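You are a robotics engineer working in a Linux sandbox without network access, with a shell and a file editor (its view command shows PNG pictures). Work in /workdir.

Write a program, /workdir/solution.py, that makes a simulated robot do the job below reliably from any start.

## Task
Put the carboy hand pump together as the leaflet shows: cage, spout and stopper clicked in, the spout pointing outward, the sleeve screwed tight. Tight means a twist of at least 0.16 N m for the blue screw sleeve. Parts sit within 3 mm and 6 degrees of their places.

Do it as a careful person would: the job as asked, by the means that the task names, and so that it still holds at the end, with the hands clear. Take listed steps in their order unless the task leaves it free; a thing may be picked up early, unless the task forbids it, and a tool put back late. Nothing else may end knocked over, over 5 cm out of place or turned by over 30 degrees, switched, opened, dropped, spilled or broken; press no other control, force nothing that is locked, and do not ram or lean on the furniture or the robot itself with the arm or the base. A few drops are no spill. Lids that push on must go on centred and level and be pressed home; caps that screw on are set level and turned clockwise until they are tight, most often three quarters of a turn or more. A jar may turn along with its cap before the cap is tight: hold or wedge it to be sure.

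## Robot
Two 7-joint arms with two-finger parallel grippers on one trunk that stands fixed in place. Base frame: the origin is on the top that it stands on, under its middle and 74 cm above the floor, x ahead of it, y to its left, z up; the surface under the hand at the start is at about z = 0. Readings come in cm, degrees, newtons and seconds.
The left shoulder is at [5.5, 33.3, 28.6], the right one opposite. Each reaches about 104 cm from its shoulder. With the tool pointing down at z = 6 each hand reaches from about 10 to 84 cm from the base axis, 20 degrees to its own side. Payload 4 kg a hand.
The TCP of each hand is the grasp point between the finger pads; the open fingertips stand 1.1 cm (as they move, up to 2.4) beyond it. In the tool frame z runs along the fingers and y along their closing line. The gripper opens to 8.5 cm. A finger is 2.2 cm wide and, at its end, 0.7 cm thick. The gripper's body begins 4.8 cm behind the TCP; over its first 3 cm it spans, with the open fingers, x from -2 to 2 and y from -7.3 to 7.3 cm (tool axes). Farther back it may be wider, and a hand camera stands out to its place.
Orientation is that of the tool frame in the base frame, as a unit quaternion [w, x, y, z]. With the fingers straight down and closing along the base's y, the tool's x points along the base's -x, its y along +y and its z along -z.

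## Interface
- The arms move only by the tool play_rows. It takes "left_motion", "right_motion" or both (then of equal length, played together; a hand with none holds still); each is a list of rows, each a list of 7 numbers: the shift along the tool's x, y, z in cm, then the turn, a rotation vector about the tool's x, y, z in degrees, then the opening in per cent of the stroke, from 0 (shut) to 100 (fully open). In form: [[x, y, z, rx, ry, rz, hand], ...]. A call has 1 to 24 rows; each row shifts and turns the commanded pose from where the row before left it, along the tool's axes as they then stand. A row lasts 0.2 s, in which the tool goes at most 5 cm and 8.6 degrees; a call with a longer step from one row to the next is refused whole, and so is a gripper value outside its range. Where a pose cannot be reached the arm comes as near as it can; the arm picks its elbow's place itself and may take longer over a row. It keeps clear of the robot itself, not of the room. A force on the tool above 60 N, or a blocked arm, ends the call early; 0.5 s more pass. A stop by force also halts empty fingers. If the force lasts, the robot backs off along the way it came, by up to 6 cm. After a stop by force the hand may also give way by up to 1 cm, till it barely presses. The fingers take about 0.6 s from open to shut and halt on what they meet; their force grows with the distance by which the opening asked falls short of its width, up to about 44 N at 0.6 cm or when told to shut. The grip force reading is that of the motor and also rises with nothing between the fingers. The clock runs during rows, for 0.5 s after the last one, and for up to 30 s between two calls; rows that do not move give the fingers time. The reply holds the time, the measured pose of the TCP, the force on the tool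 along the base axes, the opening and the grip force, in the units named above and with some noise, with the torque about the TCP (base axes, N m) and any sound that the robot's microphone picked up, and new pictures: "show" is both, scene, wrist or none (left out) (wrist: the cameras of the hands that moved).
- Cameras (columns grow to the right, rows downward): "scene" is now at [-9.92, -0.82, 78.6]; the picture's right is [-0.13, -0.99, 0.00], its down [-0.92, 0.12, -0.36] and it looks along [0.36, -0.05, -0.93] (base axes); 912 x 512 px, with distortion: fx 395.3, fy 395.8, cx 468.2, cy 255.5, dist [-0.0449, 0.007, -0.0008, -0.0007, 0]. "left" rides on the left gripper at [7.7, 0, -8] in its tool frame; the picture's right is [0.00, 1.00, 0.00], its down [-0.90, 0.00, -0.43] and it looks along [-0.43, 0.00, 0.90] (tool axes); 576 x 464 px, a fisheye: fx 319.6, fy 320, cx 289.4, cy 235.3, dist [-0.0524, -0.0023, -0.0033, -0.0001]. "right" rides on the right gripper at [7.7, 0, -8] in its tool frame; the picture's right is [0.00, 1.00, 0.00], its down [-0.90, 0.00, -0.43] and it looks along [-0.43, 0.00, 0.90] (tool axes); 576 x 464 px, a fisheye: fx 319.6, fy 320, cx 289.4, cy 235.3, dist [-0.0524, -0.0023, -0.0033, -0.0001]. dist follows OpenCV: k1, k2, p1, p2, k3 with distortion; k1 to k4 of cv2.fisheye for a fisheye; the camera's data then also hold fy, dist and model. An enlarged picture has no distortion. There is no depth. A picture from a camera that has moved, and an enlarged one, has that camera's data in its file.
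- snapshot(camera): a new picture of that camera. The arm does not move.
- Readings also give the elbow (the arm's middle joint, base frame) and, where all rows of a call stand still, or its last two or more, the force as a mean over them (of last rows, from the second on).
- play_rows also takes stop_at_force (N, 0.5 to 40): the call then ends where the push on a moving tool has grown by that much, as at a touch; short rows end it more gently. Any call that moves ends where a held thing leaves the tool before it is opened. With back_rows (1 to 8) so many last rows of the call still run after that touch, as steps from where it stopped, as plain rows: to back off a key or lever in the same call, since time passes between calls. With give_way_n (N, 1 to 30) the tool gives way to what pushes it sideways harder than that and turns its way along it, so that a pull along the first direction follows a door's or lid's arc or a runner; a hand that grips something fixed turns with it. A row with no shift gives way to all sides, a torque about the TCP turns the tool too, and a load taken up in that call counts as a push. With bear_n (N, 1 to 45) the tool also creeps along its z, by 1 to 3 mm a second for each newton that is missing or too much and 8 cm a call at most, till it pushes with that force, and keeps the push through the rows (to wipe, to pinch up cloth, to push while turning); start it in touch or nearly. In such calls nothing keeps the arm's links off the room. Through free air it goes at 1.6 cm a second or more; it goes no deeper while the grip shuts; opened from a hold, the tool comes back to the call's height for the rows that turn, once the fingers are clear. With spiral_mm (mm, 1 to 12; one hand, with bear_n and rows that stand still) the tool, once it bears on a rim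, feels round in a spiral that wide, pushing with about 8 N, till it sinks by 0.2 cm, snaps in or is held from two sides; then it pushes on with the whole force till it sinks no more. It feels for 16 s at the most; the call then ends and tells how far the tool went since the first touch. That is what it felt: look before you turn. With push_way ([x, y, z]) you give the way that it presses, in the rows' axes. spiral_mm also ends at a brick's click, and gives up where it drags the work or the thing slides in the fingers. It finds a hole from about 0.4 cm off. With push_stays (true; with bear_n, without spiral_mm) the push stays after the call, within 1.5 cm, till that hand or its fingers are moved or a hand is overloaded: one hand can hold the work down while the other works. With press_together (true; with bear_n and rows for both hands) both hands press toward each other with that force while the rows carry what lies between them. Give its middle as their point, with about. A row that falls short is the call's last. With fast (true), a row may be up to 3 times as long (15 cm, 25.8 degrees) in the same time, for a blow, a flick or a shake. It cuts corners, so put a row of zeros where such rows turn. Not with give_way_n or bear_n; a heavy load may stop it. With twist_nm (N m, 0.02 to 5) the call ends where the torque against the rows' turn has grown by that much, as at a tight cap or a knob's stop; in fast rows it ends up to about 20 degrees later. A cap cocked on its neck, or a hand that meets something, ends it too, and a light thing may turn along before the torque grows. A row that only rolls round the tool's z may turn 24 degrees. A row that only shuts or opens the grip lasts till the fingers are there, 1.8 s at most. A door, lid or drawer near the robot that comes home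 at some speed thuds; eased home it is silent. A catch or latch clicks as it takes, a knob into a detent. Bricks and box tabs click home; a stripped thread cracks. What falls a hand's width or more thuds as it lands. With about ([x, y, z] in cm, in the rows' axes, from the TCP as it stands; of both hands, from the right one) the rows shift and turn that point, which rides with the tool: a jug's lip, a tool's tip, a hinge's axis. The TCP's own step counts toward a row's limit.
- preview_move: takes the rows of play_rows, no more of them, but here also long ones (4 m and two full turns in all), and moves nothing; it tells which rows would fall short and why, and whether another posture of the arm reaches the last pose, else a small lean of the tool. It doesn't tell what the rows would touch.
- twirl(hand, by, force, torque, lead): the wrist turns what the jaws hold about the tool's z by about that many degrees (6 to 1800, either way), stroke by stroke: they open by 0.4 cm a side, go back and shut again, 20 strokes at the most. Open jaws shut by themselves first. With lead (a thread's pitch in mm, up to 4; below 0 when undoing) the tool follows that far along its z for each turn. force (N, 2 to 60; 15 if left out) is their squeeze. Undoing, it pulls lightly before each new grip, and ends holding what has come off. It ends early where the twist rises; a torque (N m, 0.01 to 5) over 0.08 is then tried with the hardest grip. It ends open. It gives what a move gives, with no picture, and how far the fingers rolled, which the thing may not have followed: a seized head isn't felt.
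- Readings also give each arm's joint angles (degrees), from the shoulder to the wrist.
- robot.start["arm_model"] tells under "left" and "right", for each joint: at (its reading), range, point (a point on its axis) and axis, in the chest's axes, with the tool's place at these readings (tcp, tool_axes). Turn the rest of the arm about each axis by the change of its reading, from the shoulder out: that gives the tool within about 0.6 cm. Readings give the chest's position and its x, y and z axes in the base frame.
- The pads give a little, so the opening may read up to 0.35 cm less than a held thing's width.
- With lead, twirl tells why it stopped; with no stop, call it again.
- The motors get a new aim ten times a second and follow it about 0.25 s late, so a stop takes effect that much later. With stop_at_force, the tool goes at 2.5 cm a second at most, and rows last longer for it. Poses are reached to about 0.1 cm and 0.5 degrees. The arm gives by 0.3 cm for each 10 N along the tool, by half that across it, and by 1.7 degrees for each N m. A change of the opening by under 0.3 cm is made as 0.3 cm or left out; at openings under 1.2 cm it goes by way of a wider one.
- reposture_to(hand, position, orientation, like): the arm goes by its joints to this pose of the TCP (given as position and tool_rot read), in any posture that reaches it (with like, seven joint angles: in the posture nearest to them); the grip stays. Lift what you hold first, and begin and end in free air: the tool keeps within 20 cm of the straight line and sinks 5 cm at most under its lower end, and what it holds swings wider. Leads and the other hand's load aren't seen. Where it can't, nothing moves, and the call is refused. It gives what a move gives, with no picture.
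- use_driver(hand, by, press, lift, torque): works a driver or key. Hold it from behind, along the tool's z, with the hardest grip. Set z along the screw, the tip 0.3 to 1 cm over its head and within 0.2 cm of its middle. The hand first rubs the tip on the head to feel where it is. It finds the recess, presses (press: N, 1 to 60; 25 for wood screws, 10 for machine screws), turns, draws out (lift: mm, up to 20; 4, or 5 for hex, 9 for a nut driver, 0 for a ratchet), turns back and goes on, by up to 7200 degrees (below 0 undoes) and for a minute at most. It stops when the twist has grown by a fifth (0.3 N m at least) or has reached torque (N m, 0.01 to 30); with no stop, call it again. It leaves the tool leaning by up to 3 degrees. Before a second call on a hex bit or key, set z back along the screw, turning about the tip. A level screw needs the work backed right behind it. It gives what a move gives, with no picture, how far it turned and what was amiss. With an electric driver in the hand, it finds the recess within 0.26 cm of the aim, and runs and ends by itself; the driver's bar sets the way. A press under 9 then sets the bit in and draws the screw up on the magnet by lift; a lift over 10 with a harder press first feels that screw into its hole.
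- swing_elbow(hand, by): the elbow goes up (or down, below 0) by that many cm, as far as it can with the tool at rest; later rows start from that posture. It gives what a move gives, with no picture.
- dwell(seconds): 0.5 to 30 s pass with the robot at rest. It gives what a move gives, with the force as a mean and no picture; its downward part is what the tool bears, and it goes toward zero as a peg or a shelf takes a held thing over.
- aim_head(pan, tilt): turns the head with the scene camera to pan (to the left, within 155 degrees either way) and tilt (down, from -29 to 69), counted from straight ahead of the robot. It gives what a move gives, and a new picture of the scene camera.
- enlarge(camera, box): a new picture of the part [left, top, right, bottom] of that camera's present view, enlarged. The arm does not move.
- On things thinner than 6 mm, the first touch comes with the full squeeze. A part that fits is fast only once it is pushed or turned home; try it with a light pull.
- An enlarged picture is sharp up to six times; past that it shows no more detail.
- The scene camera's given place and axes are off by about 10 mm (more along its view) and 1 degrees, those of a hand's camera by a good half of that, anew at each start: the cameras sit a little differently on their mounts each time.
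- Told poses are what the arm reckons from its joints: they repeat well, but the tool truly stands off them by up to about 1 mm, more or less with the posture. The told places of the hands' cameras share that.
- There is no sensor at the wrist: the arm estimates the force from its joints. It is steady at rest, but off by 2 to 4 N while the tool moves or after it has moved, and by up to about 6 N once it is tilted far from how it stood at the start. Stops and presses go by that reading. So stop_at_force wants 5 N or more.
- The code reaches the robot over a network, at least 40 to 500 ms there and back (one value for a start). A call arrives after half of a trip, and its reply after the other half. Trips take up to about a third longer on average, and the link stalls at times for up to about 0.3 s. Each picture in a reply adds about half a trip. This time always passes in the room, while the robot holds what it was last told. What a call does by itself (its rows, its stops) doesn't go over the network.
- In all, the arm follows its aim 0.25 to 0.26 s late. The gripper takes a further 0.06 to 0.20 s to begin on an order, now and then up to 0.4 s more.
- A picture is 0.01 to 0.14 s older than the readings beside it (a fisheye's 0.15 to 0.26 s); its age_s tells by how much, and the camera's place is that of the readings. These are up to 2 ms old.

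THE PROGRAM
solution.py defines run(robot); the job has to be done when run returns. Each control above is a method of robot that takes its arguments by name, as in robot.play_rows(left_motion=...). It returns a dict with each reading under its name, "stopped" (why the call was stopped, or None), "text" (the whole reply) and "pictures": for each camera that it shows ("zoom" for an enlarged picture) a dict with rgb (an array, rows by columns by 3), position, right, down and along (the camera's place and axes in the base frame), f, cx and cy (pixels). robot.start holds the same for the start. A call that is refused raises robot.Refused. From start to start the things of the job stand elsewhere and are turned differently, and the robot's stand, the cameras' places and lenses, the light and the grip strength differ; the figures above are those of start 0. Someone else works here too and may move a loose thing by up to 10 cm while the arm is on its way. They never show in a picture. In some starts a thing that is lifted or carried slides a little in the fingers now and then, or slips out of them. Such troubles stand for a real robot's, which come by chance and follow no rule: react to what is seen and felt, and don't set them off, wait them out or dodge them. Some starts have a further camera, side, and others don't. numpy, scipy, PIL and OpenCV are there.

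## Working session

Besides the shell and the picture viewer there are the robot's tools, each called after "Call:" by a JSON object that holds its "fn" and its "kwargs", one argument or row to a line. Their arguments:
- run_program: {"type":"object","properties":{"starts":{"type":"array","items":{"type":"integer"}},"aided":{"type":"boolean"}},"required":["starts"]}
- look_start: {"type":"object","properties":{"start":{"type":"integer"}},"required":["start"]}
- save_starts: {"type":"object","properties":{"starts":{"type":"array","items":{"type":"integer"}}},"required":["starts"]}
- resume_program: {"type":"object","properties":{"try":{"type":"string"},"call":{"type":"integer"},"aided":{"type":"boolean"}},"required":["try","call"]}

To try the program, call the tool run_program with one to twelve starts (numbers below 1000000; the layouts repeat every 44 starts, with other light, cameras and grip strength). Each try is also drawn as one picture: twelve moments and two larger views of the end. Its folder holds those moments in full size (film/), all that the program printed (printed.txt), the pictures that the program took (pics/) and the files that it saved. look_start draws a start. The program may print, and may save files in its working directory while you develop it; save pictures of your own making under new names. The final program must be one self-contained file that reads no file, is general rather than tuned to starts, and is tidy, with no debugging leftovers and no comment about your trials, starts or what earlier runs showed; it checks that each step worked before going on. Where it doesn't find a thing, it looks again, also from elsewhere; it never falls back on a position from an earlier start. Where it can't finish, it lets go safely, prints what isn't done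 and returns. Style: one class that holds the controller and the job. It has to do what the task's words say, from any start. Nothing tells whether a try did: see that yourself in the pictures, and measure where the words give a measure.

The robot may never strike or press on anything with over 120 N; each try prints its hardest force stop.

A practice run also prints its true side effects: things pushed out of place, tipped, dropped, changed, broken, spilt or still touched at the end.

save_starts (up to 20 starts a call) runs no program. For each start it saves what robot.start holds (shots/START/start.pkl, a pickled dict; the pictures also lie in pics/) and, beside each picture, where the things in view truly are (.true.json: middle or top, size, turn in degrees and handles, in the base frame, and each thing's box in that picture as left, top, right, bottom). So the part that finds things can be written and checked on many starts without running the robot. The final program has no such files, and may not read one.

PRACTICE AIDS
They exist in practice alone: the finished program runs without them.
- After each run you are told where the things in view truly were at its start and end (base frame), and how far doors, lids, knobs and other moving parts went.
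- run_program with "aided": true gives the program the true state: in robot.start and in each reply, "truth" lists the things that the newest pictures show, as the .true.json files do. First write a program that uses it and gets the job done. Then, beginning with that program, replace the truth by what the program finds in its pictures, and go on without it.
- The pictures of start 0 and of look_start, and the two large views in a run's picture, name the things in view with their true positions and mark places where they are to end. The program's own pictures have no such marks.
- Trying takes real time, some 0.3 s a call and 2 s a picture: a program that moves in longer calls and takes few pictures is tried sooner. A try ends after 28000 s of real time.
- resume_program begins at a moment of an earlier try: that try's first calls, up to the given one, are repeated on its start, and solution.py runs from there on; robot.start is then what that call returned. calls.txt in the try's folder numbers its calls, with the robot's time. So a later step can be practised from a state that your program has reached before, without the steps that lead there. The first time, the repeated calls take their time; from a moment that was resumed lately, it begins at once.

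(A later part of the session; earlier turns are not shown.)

View /workdir/m.png

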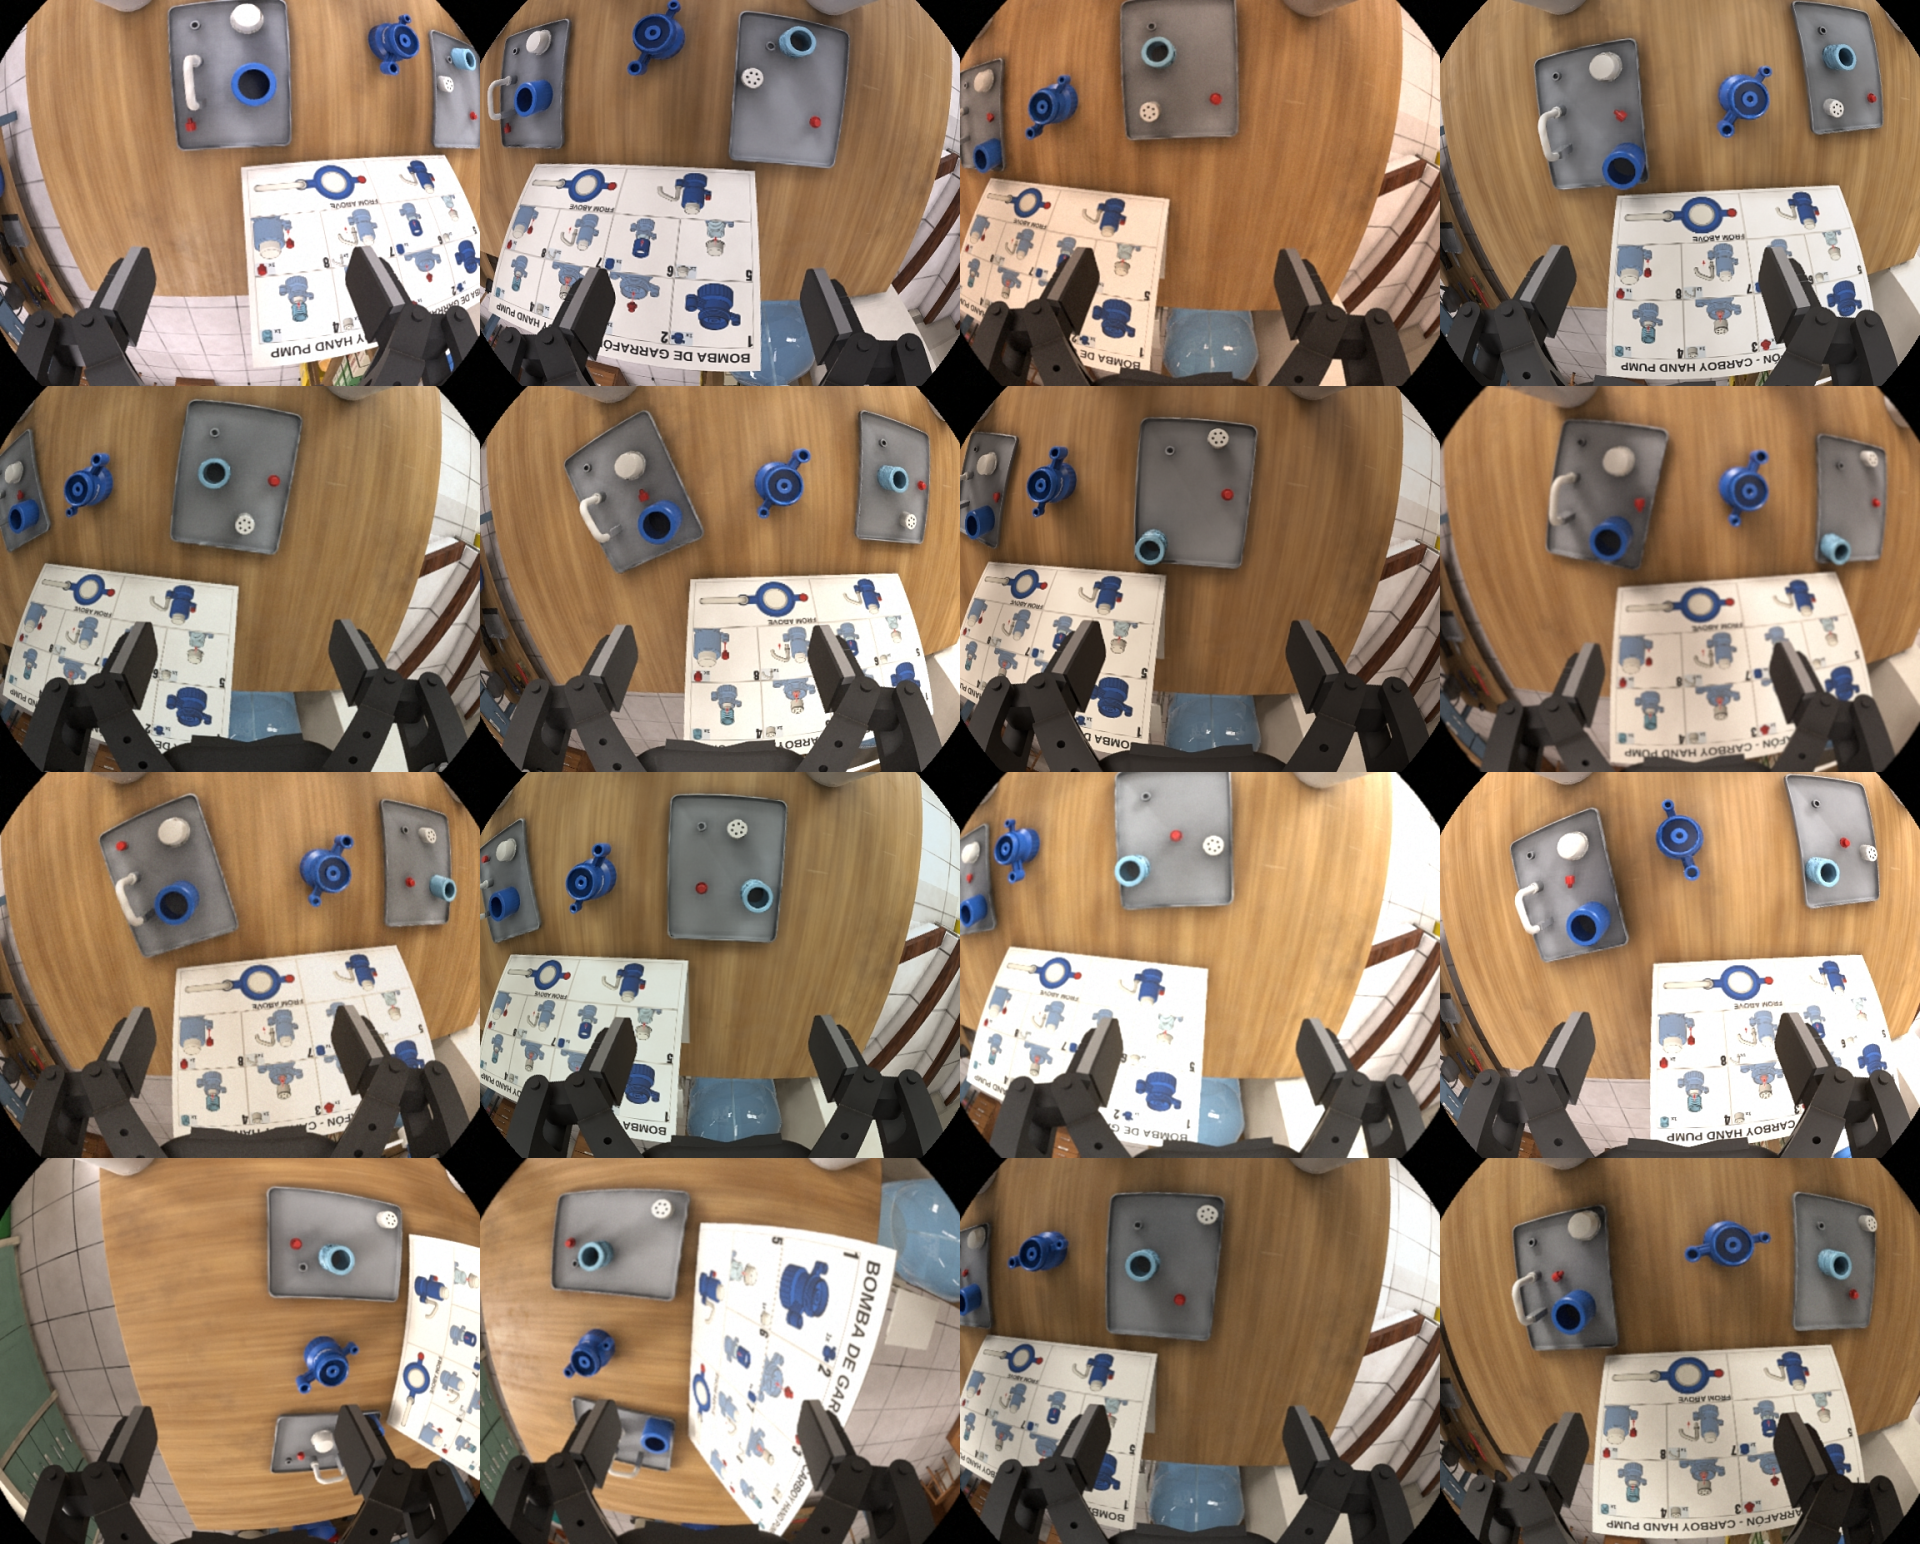

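```bash
cd /workdir; ls; cat dev/base.py; cat dev/rect.py; ls runs; ls shots | tr '\n' ' '
```

```text
dev
lay.py
lay2.py
m.png
m2.png
mont.py
pics
runs
shots
solution.py
start0
import numpy as np, cv2, pickle, json
from scipy.spatial.transform import Rotation as Rot
def rv(v): return Rot.from_rotvec(np.radians(v)).as_matrix()
def tool(yaw,pitch=0,roll=0):
    # yaw: heading of the camera's look; pitch>0: fingers point forward (towards heading)
    return rv([0,0,yaw])@rv([0,-pitch,0])@rv([roll,0,0])@np.diag([-1.,1,-1])
CAM=np.array([7.7,0,-8.])
class Dev:
    def __init__(s,robot):
        s.r=robot; s.last=robot.start; s.open={h:100 for h in('left','right')}; s.n=0
        s.truth={}
        s.take(robot.start)
    def take(s,r):
        if 'left_position' in r: s.last=r
        for t in r.get('truth',[]): s.truth[t['name']]=t
        return r
    def T(s,k):
        return [t for n,t in s.truth.items() if n.endswith(k)][0]
    def pose(s,h):
        q=s.last[h+'_tool_rot']
        return np.array(s.last[h+'_position']),Rot.from_quat([*q[1:],q[0]]).as_matrix()
    def rows(s,h,p,R=None,step=4.5,turn=8.):
        p0,R0=s.pose(h); p=np.array(p,float); R=R0 if R is None else R
        w=Rot.from_matrix(R0.T@R).as_rotvec(degrees=True)
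        n=int(max(1,np.ceil(np.linalg.norm(p-p0)/step),np.ceil(np.linalg.norm(w)/turn)))
        return [[*map(float,(R0@rv(w*i/n)).T@(p-p0)/n),*map(float,w/n),s.open[h]] for i in range(n)]
    def go(s,h,p,R=None,step=4.5,**k):
        rows=s.rows(h,p,R,step)
        for i in range(0,len(rows),24):
            r=s.take(s.r.play_rows(**{h+'_motion':rows[i:i+24]},**k))
            if r['stopped']: print('STOP',r['stopped']); break
        e=np.linalg.norm(s.pose(h)[0]-p)
        if e>.3: print('short',h,np.round(p,1),s.pose(h)[0],s.last[h+'_joint angles'])
        return r
    def jump(s,h,p,R,like=None):
        q=Rot.from_matrix(R).as_quat()
        k={} if like is None else {'like':list(map(float,like))}
        return s.take(s.r.reposture_to(hand=h,position=list(map(float,p)),orientation=[float(q[3]),*map(float,q[:3])],**k))
    def grip(s,h,w,n=1):
        s.open[h]=float(np.clip(w/8.5*100,0,100))
        return s.take(s.r.play_rows(**{h+'_motion':[[0,0,0,0,0,0,s.open[h]]]*n}))
    def zoom(s,h,pt,size):
        p,R=s.pose(h); a=np.radians(25.55)
        C=R@np.array([[0,-np.cos(a),-np.sin(a)],[1,0,0],[0,-np.sin(a),np.cos(a)]]); c=p+R@CAM
        v=C.T@(np.array(pt)-c); th=np.arctan2(np.hypot(v[0],v[1]),v[2]); d=th*(1-.0524*th**2)*319.6
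        u=np.array([289.4,235.3])+d*v[:2]/np.hypot(v[0],v[1]); half=max(48,319.6*size/2/np.linalg.norm(v))
        b=[int(max(0,u[0]-half)),int(max(0,u[1]-half*.8)),int(min(576,u[0]+half)),int(min(464,u[1]+half*.8))]
        return s.take(s.r.enlarge(camera=h,box=b))['pictures']['zoom']
    def show(s,h,tag=''):
        r=s.last; print(tag,r['time'],r[h+'_position'],'F',r[h+'_ft_force'],'T',r[h+'_wrist_torque'],'w',r[h+'_gripper_width'],r[h+'_finger_force'],[l[:160] for l in r['text'].split('\n') if not l.startswith(('left','right','chest','head','time'))])
    def brief(s,*ks):
        print('   ',[(k,s.T(k)['centre'],s.T(k)['yaw'],s.T(k)['tilt']) for k in ks])
    def tip(s,w): return 2.4-5.715+np.sqrt(5.715**2-(w/2-.6)**2)
    def down(s,h,dz,n=None,**k):
        p,R=s.pose(h); n=n or int(np.ceil(abs(dz)/.3))
        v=R.T@[0,0,-dz/n]
        return s.take(s.r.play_rows(**{h+'_motion':[[*map(float,v),0,0,0,s.open[h]]]*n},**k))
    def still(s,h,n,**k):
        return s.take(s.r.play_rows(**{h+'_motion':[[0,0,0,0,0,0,s.open[h]]]*n},**k))
    def see(s):
        s.take(s.r.snapshot(camera='scene'))
    def axis(s):
        b=s.T('body'); a=np.radians(b['yaw']); u=np.array([np.cos(a),np.sin(a),0])
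        c=np.array(b['centre'])-.415*u; c[2]=0
        return c,u
import pickle,sys,numpy as np,cv2
from scipy.spatial.transform import Rotation as Rot
def proj(z,P):
    v=P-np.array(z['position']); x=v@np.array(z['right']); y=v@np.array(z['down']); w=v@np.array(z['along'])
    return np.stack([z['cx']+z['f']*x/w,z['cy']+z.get('fy',z['f'])*y/w],-1)
def rect(z,o,u,v,ur,vr,ppc,grid=.5):
    a=np.arange(ur[0],ur[1],1/ppc); b=np.arange(vr[1],vr[0],-1/ppc)
    A,B=np.meshgrid(a,b); P=np.array(o)+A[...,None]*np.array(u)+B[...,None]*np.array(v)
    q=proj(z,P).astype(np.float32)
    im=cv2.remap(z['rgb'][...,::-1].copy(),q[...,0],q[...,1],cv2.INTER_CUBIC)
    ov=im.copy()
    for x in np.arange(np.ceil(ur[0]/grid)*grid,ur[1],grid):
        X=int(round((x-ur[0])*ppc)); cv2.line(ov,(X,0),(X,im.shape[0]),(0,255,0) if abs(x-round(x))<1e-6 else (0,255,255),1)
    for y in np.arange(np.ceil(vr[0]/grid)*grid,vr[1],grid):
        Y=int(round((vr[1]-y)*ppc)); cv2.line(ov,(0,Y),(im.shape[1],Y),(0,255,0) if abs(y-round(y))<1e-6 else (0,255,255),1)
    im=cv2.addWeighted(im,.7,ov,.3,0)
    for x in range(int(np.ceil(ur[0])),int(ur[1])+1): cv2.putText(im,str(x),(int((x-ur[0])*ppc)+2,12),0,.45,(0,255,0),1)
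    for y in range(int(np.ceil(vr[0])),int(vr[1])+1): cv2.putText(im,str(y),(2,int((vr[1]-y)*ppc)-2),0,.45,(0,255,0),1)
    return im
002_start1
004_start0
005_start0
006_start6
007_start6
008_start6
009_start6
010_start6
011_start6
012_start6
013_start6
014_start6
015_start0
015_start1
015_start10
015_start13
015_start2
015_start5
015_start7
015_start8
0 1 10 11 12 13 14 15 16 17 18 19 2 20 21 22 23 24 25 26 27 3 4 5 6 7 8 9 
```

```bash
cd /workdir; cat dev/e10.py; cat mont.py; python3 - <<'E'
import pickle
s=pickle.load(open('shots/0/start.pkl','rb'))
print(s.keys())
print(s['arm_model'])
print(s['text'][:1500])
E
```

```text
def run(robot):
    d=Dev(robot); log=[]
    def rec(tag,h,z): log.append((tag,h,z,{k:v for k,v in d.last.items() if k!='pictures'},dict(d.truth)))
    for h in ('left','right'):
        p,R=d.pose(h); d.go(h,[p[0],p[1],36])
    order=('left','right') if d.pose('left')[0][1]<14 else ('right','left')
    for h in order:
        s=1 if h=='left' else -1
        d.go(h,[33,s*17,34],tool(s*5))
    for h in order: rec('survey',h,d.take(robot.snapshot(camera=h))['pictures'][h])
    print(robot.preview_move(left_motion=[[0,0,-1,0,0,0,100]]))
    for k,sz in (('valve',6),('cage',7),('bellows',9),('top',9),('sleeve',11),('spout',14),('stopper',6),('body',17)):
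        try: c=d.T(k)['centre']
        except IndexError: print('no',k); continue
        h='left' if c[1]>0 else 'right'
        rec('far_'+k,h,d.zoom(h,c,sz))
    for h,o,s in (('left','right',1),('right','left',-1)):
        d.go(o,[33,-s*40,40],tool(-s*30)); a,u=d.axis()
        for yaw,z,pitch in ((10,22,0),(95,13,0),(180,13,0),(95,15,-25)):
            R=tool(s*yaw,pitch); d.go(h,a+[0,0,4]-R[:,2]*(z-4),R); rec('cal',h,d.zoom(h,a+[0,0,4.5],15))
        d.go(h,a+[0,0,34],tool(s*30))
    pickle.dump(log,open('log.pkl','wb'))
import sys,cv2,numpy as np
def mont(files,out,cols=2,w=640):
    ims=[]
    for f in files:
        im=cv2.imread(f) if isinstance(f,str) else f
        im=cv2.resize(im,(w,int(im.shape[0]*w/im.shape[1])),interpolation=cv2.INTER_AREA if im.shape[1]>w else cv2.INTER_CUBIC)
        if isinstance(f,str): cv2.putText(im,f.split('/')[-1][:-4],(3,14),0,.5,(0,255,255),1)
        ims.append(im)
    h=max(i.shape[0] for i in ims)
    ims=[np.pad(i,((0,h-i.shape[0]),(0,0),(0,0))) for i in ims]
    while len(ims)%cols: ims.append(ims[0]*0)
    cv2.imwrite(out,np.vstack([np.hstack(ims[i:i+cols]) for i in range(0,len(ims),cols)]))
if __name__=='__main__':
    mont(sys.argv[4:],sys.argv[1],int(sys.argv[2]),int(sys.argv[3]))
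dict_keys(['stopped', 'text', 'time', 'left_position', 'left_tool_rot', 'left_ft_force', 'left_wrist_torque', 'left_gripper_width', 'left_finger_force', 'left_joint angles', 'left_elbow', 'right_position', 'right_tool_rot', 'right_ft_force', 'right_wrist_torque', 'right_gripper_width', 'right_finger_force', 'right_joint angles', 'right_elbow', 'chest position', 'chest axes', 'head pan, tilt', 'pictures', 'arm_model'])
{'left': {'at': [-57.11, 35.76, -98.89, 86.44, 35.72, 98.01, 141.94], 'range': [[-175.0, 175.0], [-126.0, 126.0], [-175.0, 175.0], [2.0, 145.0], [-175.0, 175.0], [-117.0, 117.0], [-175.0, 175.0]], 'point': [[6.0, 33.0, -12.83], [5.55, 33.29, 0.0], [11.69, 43.96, 17.07], [18.01, 53.91, 34.51], [33.9, 40.82, 37.81], [42.15, 34.34, 39.3], [42.16, 34.33, 22.55]], 'axis': [[0.0, 0.0, -1.0], [-0.8397, 0.543, 0.0], [0.3174, 0.4907, 0.8115], [0.5651, 0.5893, -0.5774], [0.7798, -0.6101, 0.1405], [0.6161, 0.7877, 0.0008], [0.0014, -0.0001, -1.0]], 'slides': [False, False, False, False, False, False, False], 'tcp': [42.18, 34.33, 8.35], 'tool_axes': [[-1.0, -0.0005, -0.0014], [-0.0005, 1.0, -0.0001], [0.0014, -0.0001, -1.0]]}, 'right': {'at': [42.06, 20.77, -3.37, 89.25, 1.29, 69.88, 134.25], 'range': [[-175.0, 175.0], [-126.0, 126.0], [-175.0, 175.0], [2.0, 145.0], [-175.0, 175.0], [-117.0, 117.0], [-175.0, 175.0]], 'point': [[6.0, -33.0, -12.83], [6.36, -33.4, 0.0], [12.33, -28.87, 19.67], [17.41, -23.43, 39.36], [30.65, -8.97, 32.25], [37.6, -1.84, 28.63], [37.62, -1.81, 11.88]], 'axis': [[0.0, 0.0, 1.0], [-0.6699, 0.7424, 0.0], [-0.2633, -0.2375, -0.935], [-0.7096, 0.7043, 0.0208], [-0.657, -0.672, 0.3418], [-0.7151, 0.699, -0.0004], [-0.0019, -0.0014, 1.0]], 'slides': [False, False, False, False, False, False, False], 'tcp': [37.65, -1.79, -2.32], 'tool_axes': [[-1.0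, 0.0017, -0.0019], [0.0017, 1.0, 0.0014], [0.0019, 0.0014, -1.0]]}}
time: 0.0
left_position: [42.2, 34.34, 36.93]
left_tool_rot: [0.001, 0.0, 1.0, 0.0]
left_ft_force: [0.0, 0.0, 0.0]
left_wrist_torque: [0.0, 0.0, 0.0]
left_gripper_width: 8.53
left_finger_force: 0.1
left_joint angles: [-57.1, 35.8, -98.9, 86.4, 35.7, 98.0, 141.9]
left_elbow: [18.0, 53.89, 63.11]
right_position: [37.66, -1.79, 26.26]
right_tool_rot: [0.001, 0.001, 1.0, 0.001]
right_ft_force: [0.0, 0.0, 0.0]
right_wrist_torque: [0.0, 0.0, 0.0]
right_gripper_width: 8.53
right_finger_force: 0.2
right_joint angles: [42.1, 20.8, -3.4, 89.3, 1.3, 69.9, 134.2]
right_elbow: [17.4, -23.38, 67.9]
chest position: [-0.01, 0.0, 28.61]
chest axes: [[1.0, 0.0, 0.0], [0.0, 1.0, 0.0], [0.0, 0.0, 1.0]]
head pan, tilt: [-7.7, 68.8]
```

```bash
cd /workdir; ls shots/0 shots/0/pics runs/015_start0 runs/015_start0/pics | head -80; cat shots/0/pics/000_scene.true.json | head -c 3000; cat lay2.py
```

```text
runs/015_start0:
calls.txt
film
film.png
log.pkl
pics
printed.txt
solution.py

runs/015_start0/pics:
000_left.json
000_left.png
000_right.json
000_right.png
000_scene.json
000_scene.png
006_right.json
006_right.png
007_left.json
007_left.png
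009_zoom.json
009_zoom.png
010_zoom.json
010_zoom.png
011_zoom.json
011_zoom.png
012_zoom.json
012_zoom.png
013_zoom.json
013_zoom.png
014_zoom.json
014_zoom.png
015_zoom.json
015_zoom.png
016_zoom.json
016_zoom.png
021_zoom.json
021_zoom.png
023_zoom.json
023_zoom.png
026_zoom.json
026_zoom.png
028_zoom.json
028_zoom.png
034_zoom.json
034_zoom.png
036_zoom.json
036_zoom.png
039_zoom.json
039_zoom.png
041_zoom.json
041_zoom.png

shots/0:
pics
start.pkl

shots/0/pics:
000_left.json
000_left.png
000_left.true.json
000_right.json
000_right.png
000_right.true.json
000_scene.json
000_scene.png
000_scene.true.json
{"time_s": 0.0, "things": [{"name": "hand pump body", "centre": [19.0, 7.8, 3.7], "size": [12.2, 6.8, 7.3], "yaw": -25.0, "tilt": 0, "foot_top_z": [0.0, 7.3], "box": [398, 235, 434, 295]}, {"name": "red mushroom valve", "centre": [29.6, 32.5, 1.4], "size": [1.9, 1.9, 2.0], "yaw": -9.0, "tilt": 0, "foot_top_z": [0.4, 2.4], "box": [295, 235, 305, 244]}, {"name": "pale blue bellows", "centre": [17.7, 27.6, 2.7], "size": [4.5, 4.5, 4.6], "yaw": 82.0, "tilt": 0, "foot_top_z": [0.4, 5.0], "box": [304, 273, 334, 301]}, {"name": "white push top", "centre": [16.1, -15.3, 2.3], "size": [4.9, 4.9, 3.7], "yaw": 162.0, "tilt": 0, "foot_top_z": [0.4, 4.1], "box": [519, 255, 544, 280]}, {"name": "white valve cage", "centre": [24.2, 21.7, 1.7], "size": [3.0, 3.0, 2.6], "yaw": -35.0, "tilt": 0, "foot_top_z": [0.4, 3.0], "box": [340, 247, 359, 264]}, {"name": "blue screw sleeve", "centre": [26.5, -15.3, 3.1], "size": [6.0, 6.0, 5.3], "yaw": -169.0, "tilt": 0, "foot_top_z": [0.4, 5.7], "box": [508, 202, 538, 238]}, {"name": "white spout", "centre": [25.4, -23.4, 4.6], "size": [8.1, 1.8, 8.1], "yaw": -2.0, "tilt": 1, "foot_top_z": [0.5, 8.8], "box": [558, 195, 572, 239]}, {"name": "red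 vent stopper", "centre": [31.9, -25.2, 1.2], "size": [1.6, 1.6, 2.0], "yaw": 130.0, "tilt": 90, "foot_top_z": [0.4, 2.0], "box": [558, 191, 565, 198]}, {"name": "hand pump leaflet", "centre": [49.1, 3.1, 13.3], "size": [42.0, 19.3, 26.5], "yaw": -89.0, "tilt": 0, "foot_top_z": [0.0, 26.5], "box": [290, 24, 523, 199]}, {"name": "spout parts tray", "centre": [24.3, -18.5, 2.5], "size": [18.0, 24.0, 5.0], "yaw": -92.0, "tilt": 0, "foot_top_z": [0.0, 5.1], "box": [491, 179, 592, 290]}, {"name": "valve parts tray", "centre": [25.2, 28.2, 0.7], "size": [18.0, 24.0, 1.3], "yaw": -89.0, "tilt": 0, "foot_top_z": [0.0, 1.3], "box": [276, 202, 366, 319]}]}import json,glob,pickle,numpy as np
short={'hand pump body':'body','red mushroom valve':'valve','pale blue bellows':'bell','white push top':'top','white valve cage':'cage','blue screw sleeve':'slv','white spout':'spout','red vent stopper':'stop','hand pump leaflet':'leaf','spout parts tray':'trayS','valve parts tray':'trayV'}
A={}
for s in range(28):
    T={}
    for f in glob.glob(f'shots/{s}/pics/*.true.json'):
        for t in json.load(open(f))['things']: T[t['name']]=t
    for k,t in T.items():
        if 'size' not in t: print(s,t); continue
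        A.setdefault(k,{}).setdefault((tuple(t['size']),t['tilt'],tuple(t['foot_top_z'])),[]).append(s)
for k,v in A.items():
    print(k)
    for a,b in v.items(): print('   ',a,b)
```

View /workdir/start0/pics/000_scene.png

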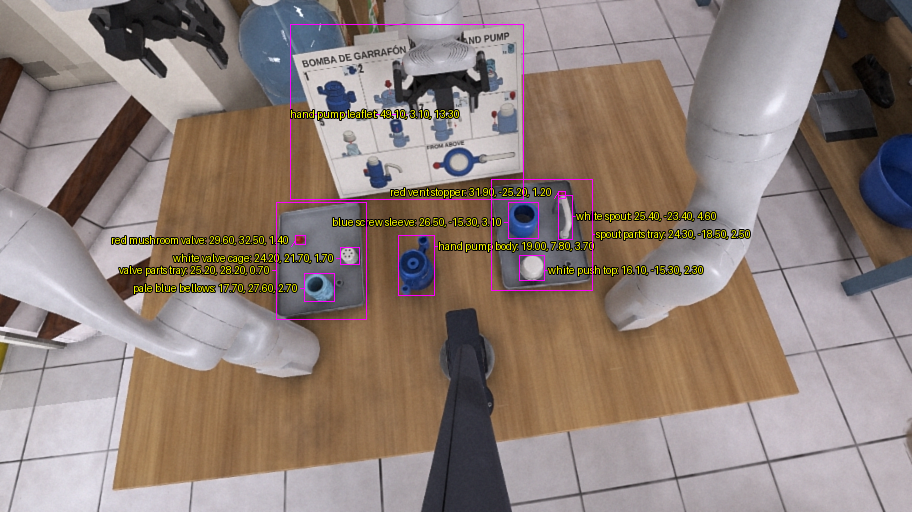

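```bash
cd /workdir; python3 - <<'E'
import json,glob,pickle,numpy as np
short={'hand pump body':'body','red mushroom valve':'valve','pale blue bellows':'bell','white push top':'top','white valve cage':'cage','blue screw sleeve':'slv','white spout':'spout','red vent stopper':'stop','hand pump leaflet':'leaf','spout parts tray':'trayS','valve parts tray':'trayV'}
for s in range(28):
    T={}
    for f in glob.glob(f'shots/{s}/pics/*.true.json'):
        for t in json.load(open(f))['things']: T[short.get(t['name'],t['name'][:8])]=t
    st=pickle.load(open(f'shots/{s}/start.pkl','rb'))
    print(s,' '.join(f"{k}({T[k]['centre'][0]:.0f},{T[k]['centre'][1]:.0f}"+(f",{T[k]['yaw']:.0f})" if k in('body','spout','leaf','trayS','trayV') else ')') for k in ['body','leaf','trayV','trayS','valve','spout','stop'] if k in T),'L',np.round(st['left_position']).astype(int),'R',np.round(st['right_position']).astype(int),list(st['pictures'])[3:], st['chest position'][2])
E
python3 mont.py m.png 4 400 runs/015_start1/pics/0{09,10,11,12,13,14,15,16}_zoom.png runs/015_start2/pics/0{09,10,11,12,13,14,15,16}_zoom.png
```

```text
0 body(19,8,-25) leaf(49,3,-89) trayV(25,28,-89) trayS(24,-18,-92) valve(30,32) spout(25,-23,-2) stop(32,-25) L [42 34 37] R [38 -2 26] [] 28.61
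1 body(29,-7,-37) leaf(54,-8,-92) trayS(30,-31,-92) valve(28,20) spout(31,-36,-2) stop(30,-26) L [54  8 32] R [ 46 -29  36] ['side'] 28.57
2 body(30,-4,151) leaf(54,-8,-88) trayV(28,18,-88) trayS(29,-29,-78) valve(31,14) spout(31,-33,12) stop(22,-35) L [43 15 28] R [ 49 -24  31] ['side'] 28.58
3 body(28,-8,171) leaf(55,-8,-93) trayV(30,16,-90) trayS(29,-29,-82) valve(27,14) spout(31,-34,8) stop(24,-32) L [45 11 31] R [ 46 -28  33] [] 28.57
4 body(24,-7,-159) leaf(55,-6,-94) trayV(28,15,-78) trayS(30,-30,-90) valve(30,20) spout(31,-35,0) stop(24,-34) L [45  9 29] R [ 54 -42  27] [] 28.6
5 body(24,-17,13) leaf(54,-2,-92) trayS(29,-37,-84) valve(23,12) spout(31,-41,6) stop(28,-35) L [54 -3 31] R [ 45 -51  37] ['side'] 28.59
6 body(30,2,115) leaf(54,5,-87) trayV(29,28,-91) trayS(29,-19,-88) valve(26,26) spout(31,-24,2) stop(23,-23) L [46 29 27] R [38 -3 27] ['side'] 28.56
7 body(46,-4,-56) leaf(45,24,0) trayV(27,-1,-4) trayS(69,-2,-6) valve(27,-8) spout(74,-1,83) stop(71,-7) L [48 25 29] R [ 47 -27  30] [] 28.57
8 body(27,-10,-79) leaf(55,-11,-92) trayV(30,10,-90) trayS(30,-37,-93) valve(36,14) spout(31,-42,-3) stop(29,-37) L [54  2 29] R [ 51 -43  34] [] 28.59
9 body(20,2,-25) leaf(50,6,-92) trayV(24,23,-91) trayS(25,-26,-85) valve(16,28) spout(27,-31,5) stop(17,-32) L [46 29 28] R [45 -9 31] ['side'] 28.58
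10 body(28,-8,143) leaf(55,-4,-93) trayV(27,16,-94) trayS(28,-32,-73) valve(28,22) spout(30,-37,17) stop(28,-30) L [36  9 36] R [ 44 -33  30] ['side'] 28.57
11 body(30,2,148) leaf(54,-0,-90) trayV(28,28,-84) trayS(30,-22,-88) valve(29,31) spout(32,-26,2) stop(22,-24) L [51 40 28] R [37 -4 30] ['side'] 28.59
12 body(25,2,100) leaf(55,4,-90) trayV(27,26,-107) trayS(30,-22,-97) valve(23,23) spout(30,-27,-7) stop(23,-24) L [49 32 33] R [37 -5 32] ['side'] 28.56
13 body(28,-7,157) leaf(54,-8,-90) trayV(30,16,-90) trayS(27,-30,-108) valve(30,21) spout(27,-35,-18) stop(30,-23) L [44 14 27] R [ 40 -23  37] ['side'] 28.57
14 body(25,-9,149) leaf(54,-5,-91) trayV(30,17,-92) trayS(29,-30,-90) valve(29,23) spout(30,-35,0) stop(21,-35) L [44 12 31] R [ 47 -27  28] [] 28.58
15 body(25,-15,40) leaf(55,-11,-86) trayV(29,12,-102) trayS(27,-36,-96) valve(21,12) spout(28,-41,-6) stop(22,-37) L [46  2 37] R [ 38 -26  33] ['side'] 28.58
16 body(28,2,-153) leaf(55,5,-87) trayV(30,25,-92) trayS(30,-20,-90) valve(21,30) spout(31,-25,0) stop(27,-17) L [43 33 31] R [37 -8 33] [] 28.59
17 body(26,-8,-86) leaf(55,-3,-92) trayV(24,14,-84) trayS(29,-28,-90) valve(23,18) spout(30,-33,0) stop(22,-25) L [44 14 28] R [ 48 -26  32] ['side'] 28.57
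18 body(27,4,-116) leaf(55,1,-88) trayV(29,25,-77) trayS(30,-20,-87) valve(32,30) spout(31,-25,3) stop(23,-24) L [42 20 30] R [ 43 -15  30] ['side'] 28.59
19 body(29,7,-56) leaf(55,2,-90) trayV(30,26,-90) trayS(30,-21,-83) valve(31,30) spout(31,-26,7) stop(22,-27) L [54 40 28] R [37 -4 33] ['side'] 28.57
20 body(24,4,57) leaf(55,-1,-91) trayV(28,26,-83) trayS(31,-22,-91) valve(27,20) spout(32,-26,-1) stop(22,-26) L [44 45 26] R [37 -5 30] [] 28.57
21 body(26,-13,-63) leaf(54,-10,-89) trayV(30,7,-85) trayS(30,-34,-93) valve(31,4) spout(31,-38,-3) stop(22,-38) L [54  1 29] R [ 50 -52  32] ['side'] 28.58
22 body(27,2,-140) leaf(55,0,-88) trayV(29,22,-96) trayS(29,-22,-90) valve(24,29) spout(30,-26,0) stop(26,-21) L [46 29 27] R [36 -9 33] ['side'] 28.56
23 body(28,-8,-53) leaf(54,-7,-90) trayV(30,14,-87) trayS(30,-32,-85) valve(23,12) spout(31,-37,5) stop(30,-34) L [36 10 36] R [ 42 -19  33] [] 28.58
24 body(25,-3,140) leaf(55,9,-91) trayV(29,21,-80) trayS(30,-26,-91) valve(30,16) spout(32,-30,-1) stop(30,-19) L [34 17 36] R [ 45 -11  27] [] 28.59
25 body(24,-3,-79) leaf(55,-6,-85) trayV(28,16,-93) trayS(29,-30,-87) valve(34,22) spout(30,-35,3) stop(21,-35) L [35 13 37] R [ 49 -23  28] [] 28.57
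26 body(31,0,97) leaf(55,6,-91) trayV(30,30,-97) trayS(28,-20,-87) valve(28,24) spout(30,-25,3) stop(23,-24) L [47 42 29] R [37 -8 34] [] 28.58
27 body(25,1,-23) leaf(53,4,-91) trayV(26,26,-100) trayS(28,-20,-83) valve(24,29) spout(30,-24,7) stop(23,-26) L [45 31 33] R [46 -6 27] ['side'] 28.57
```

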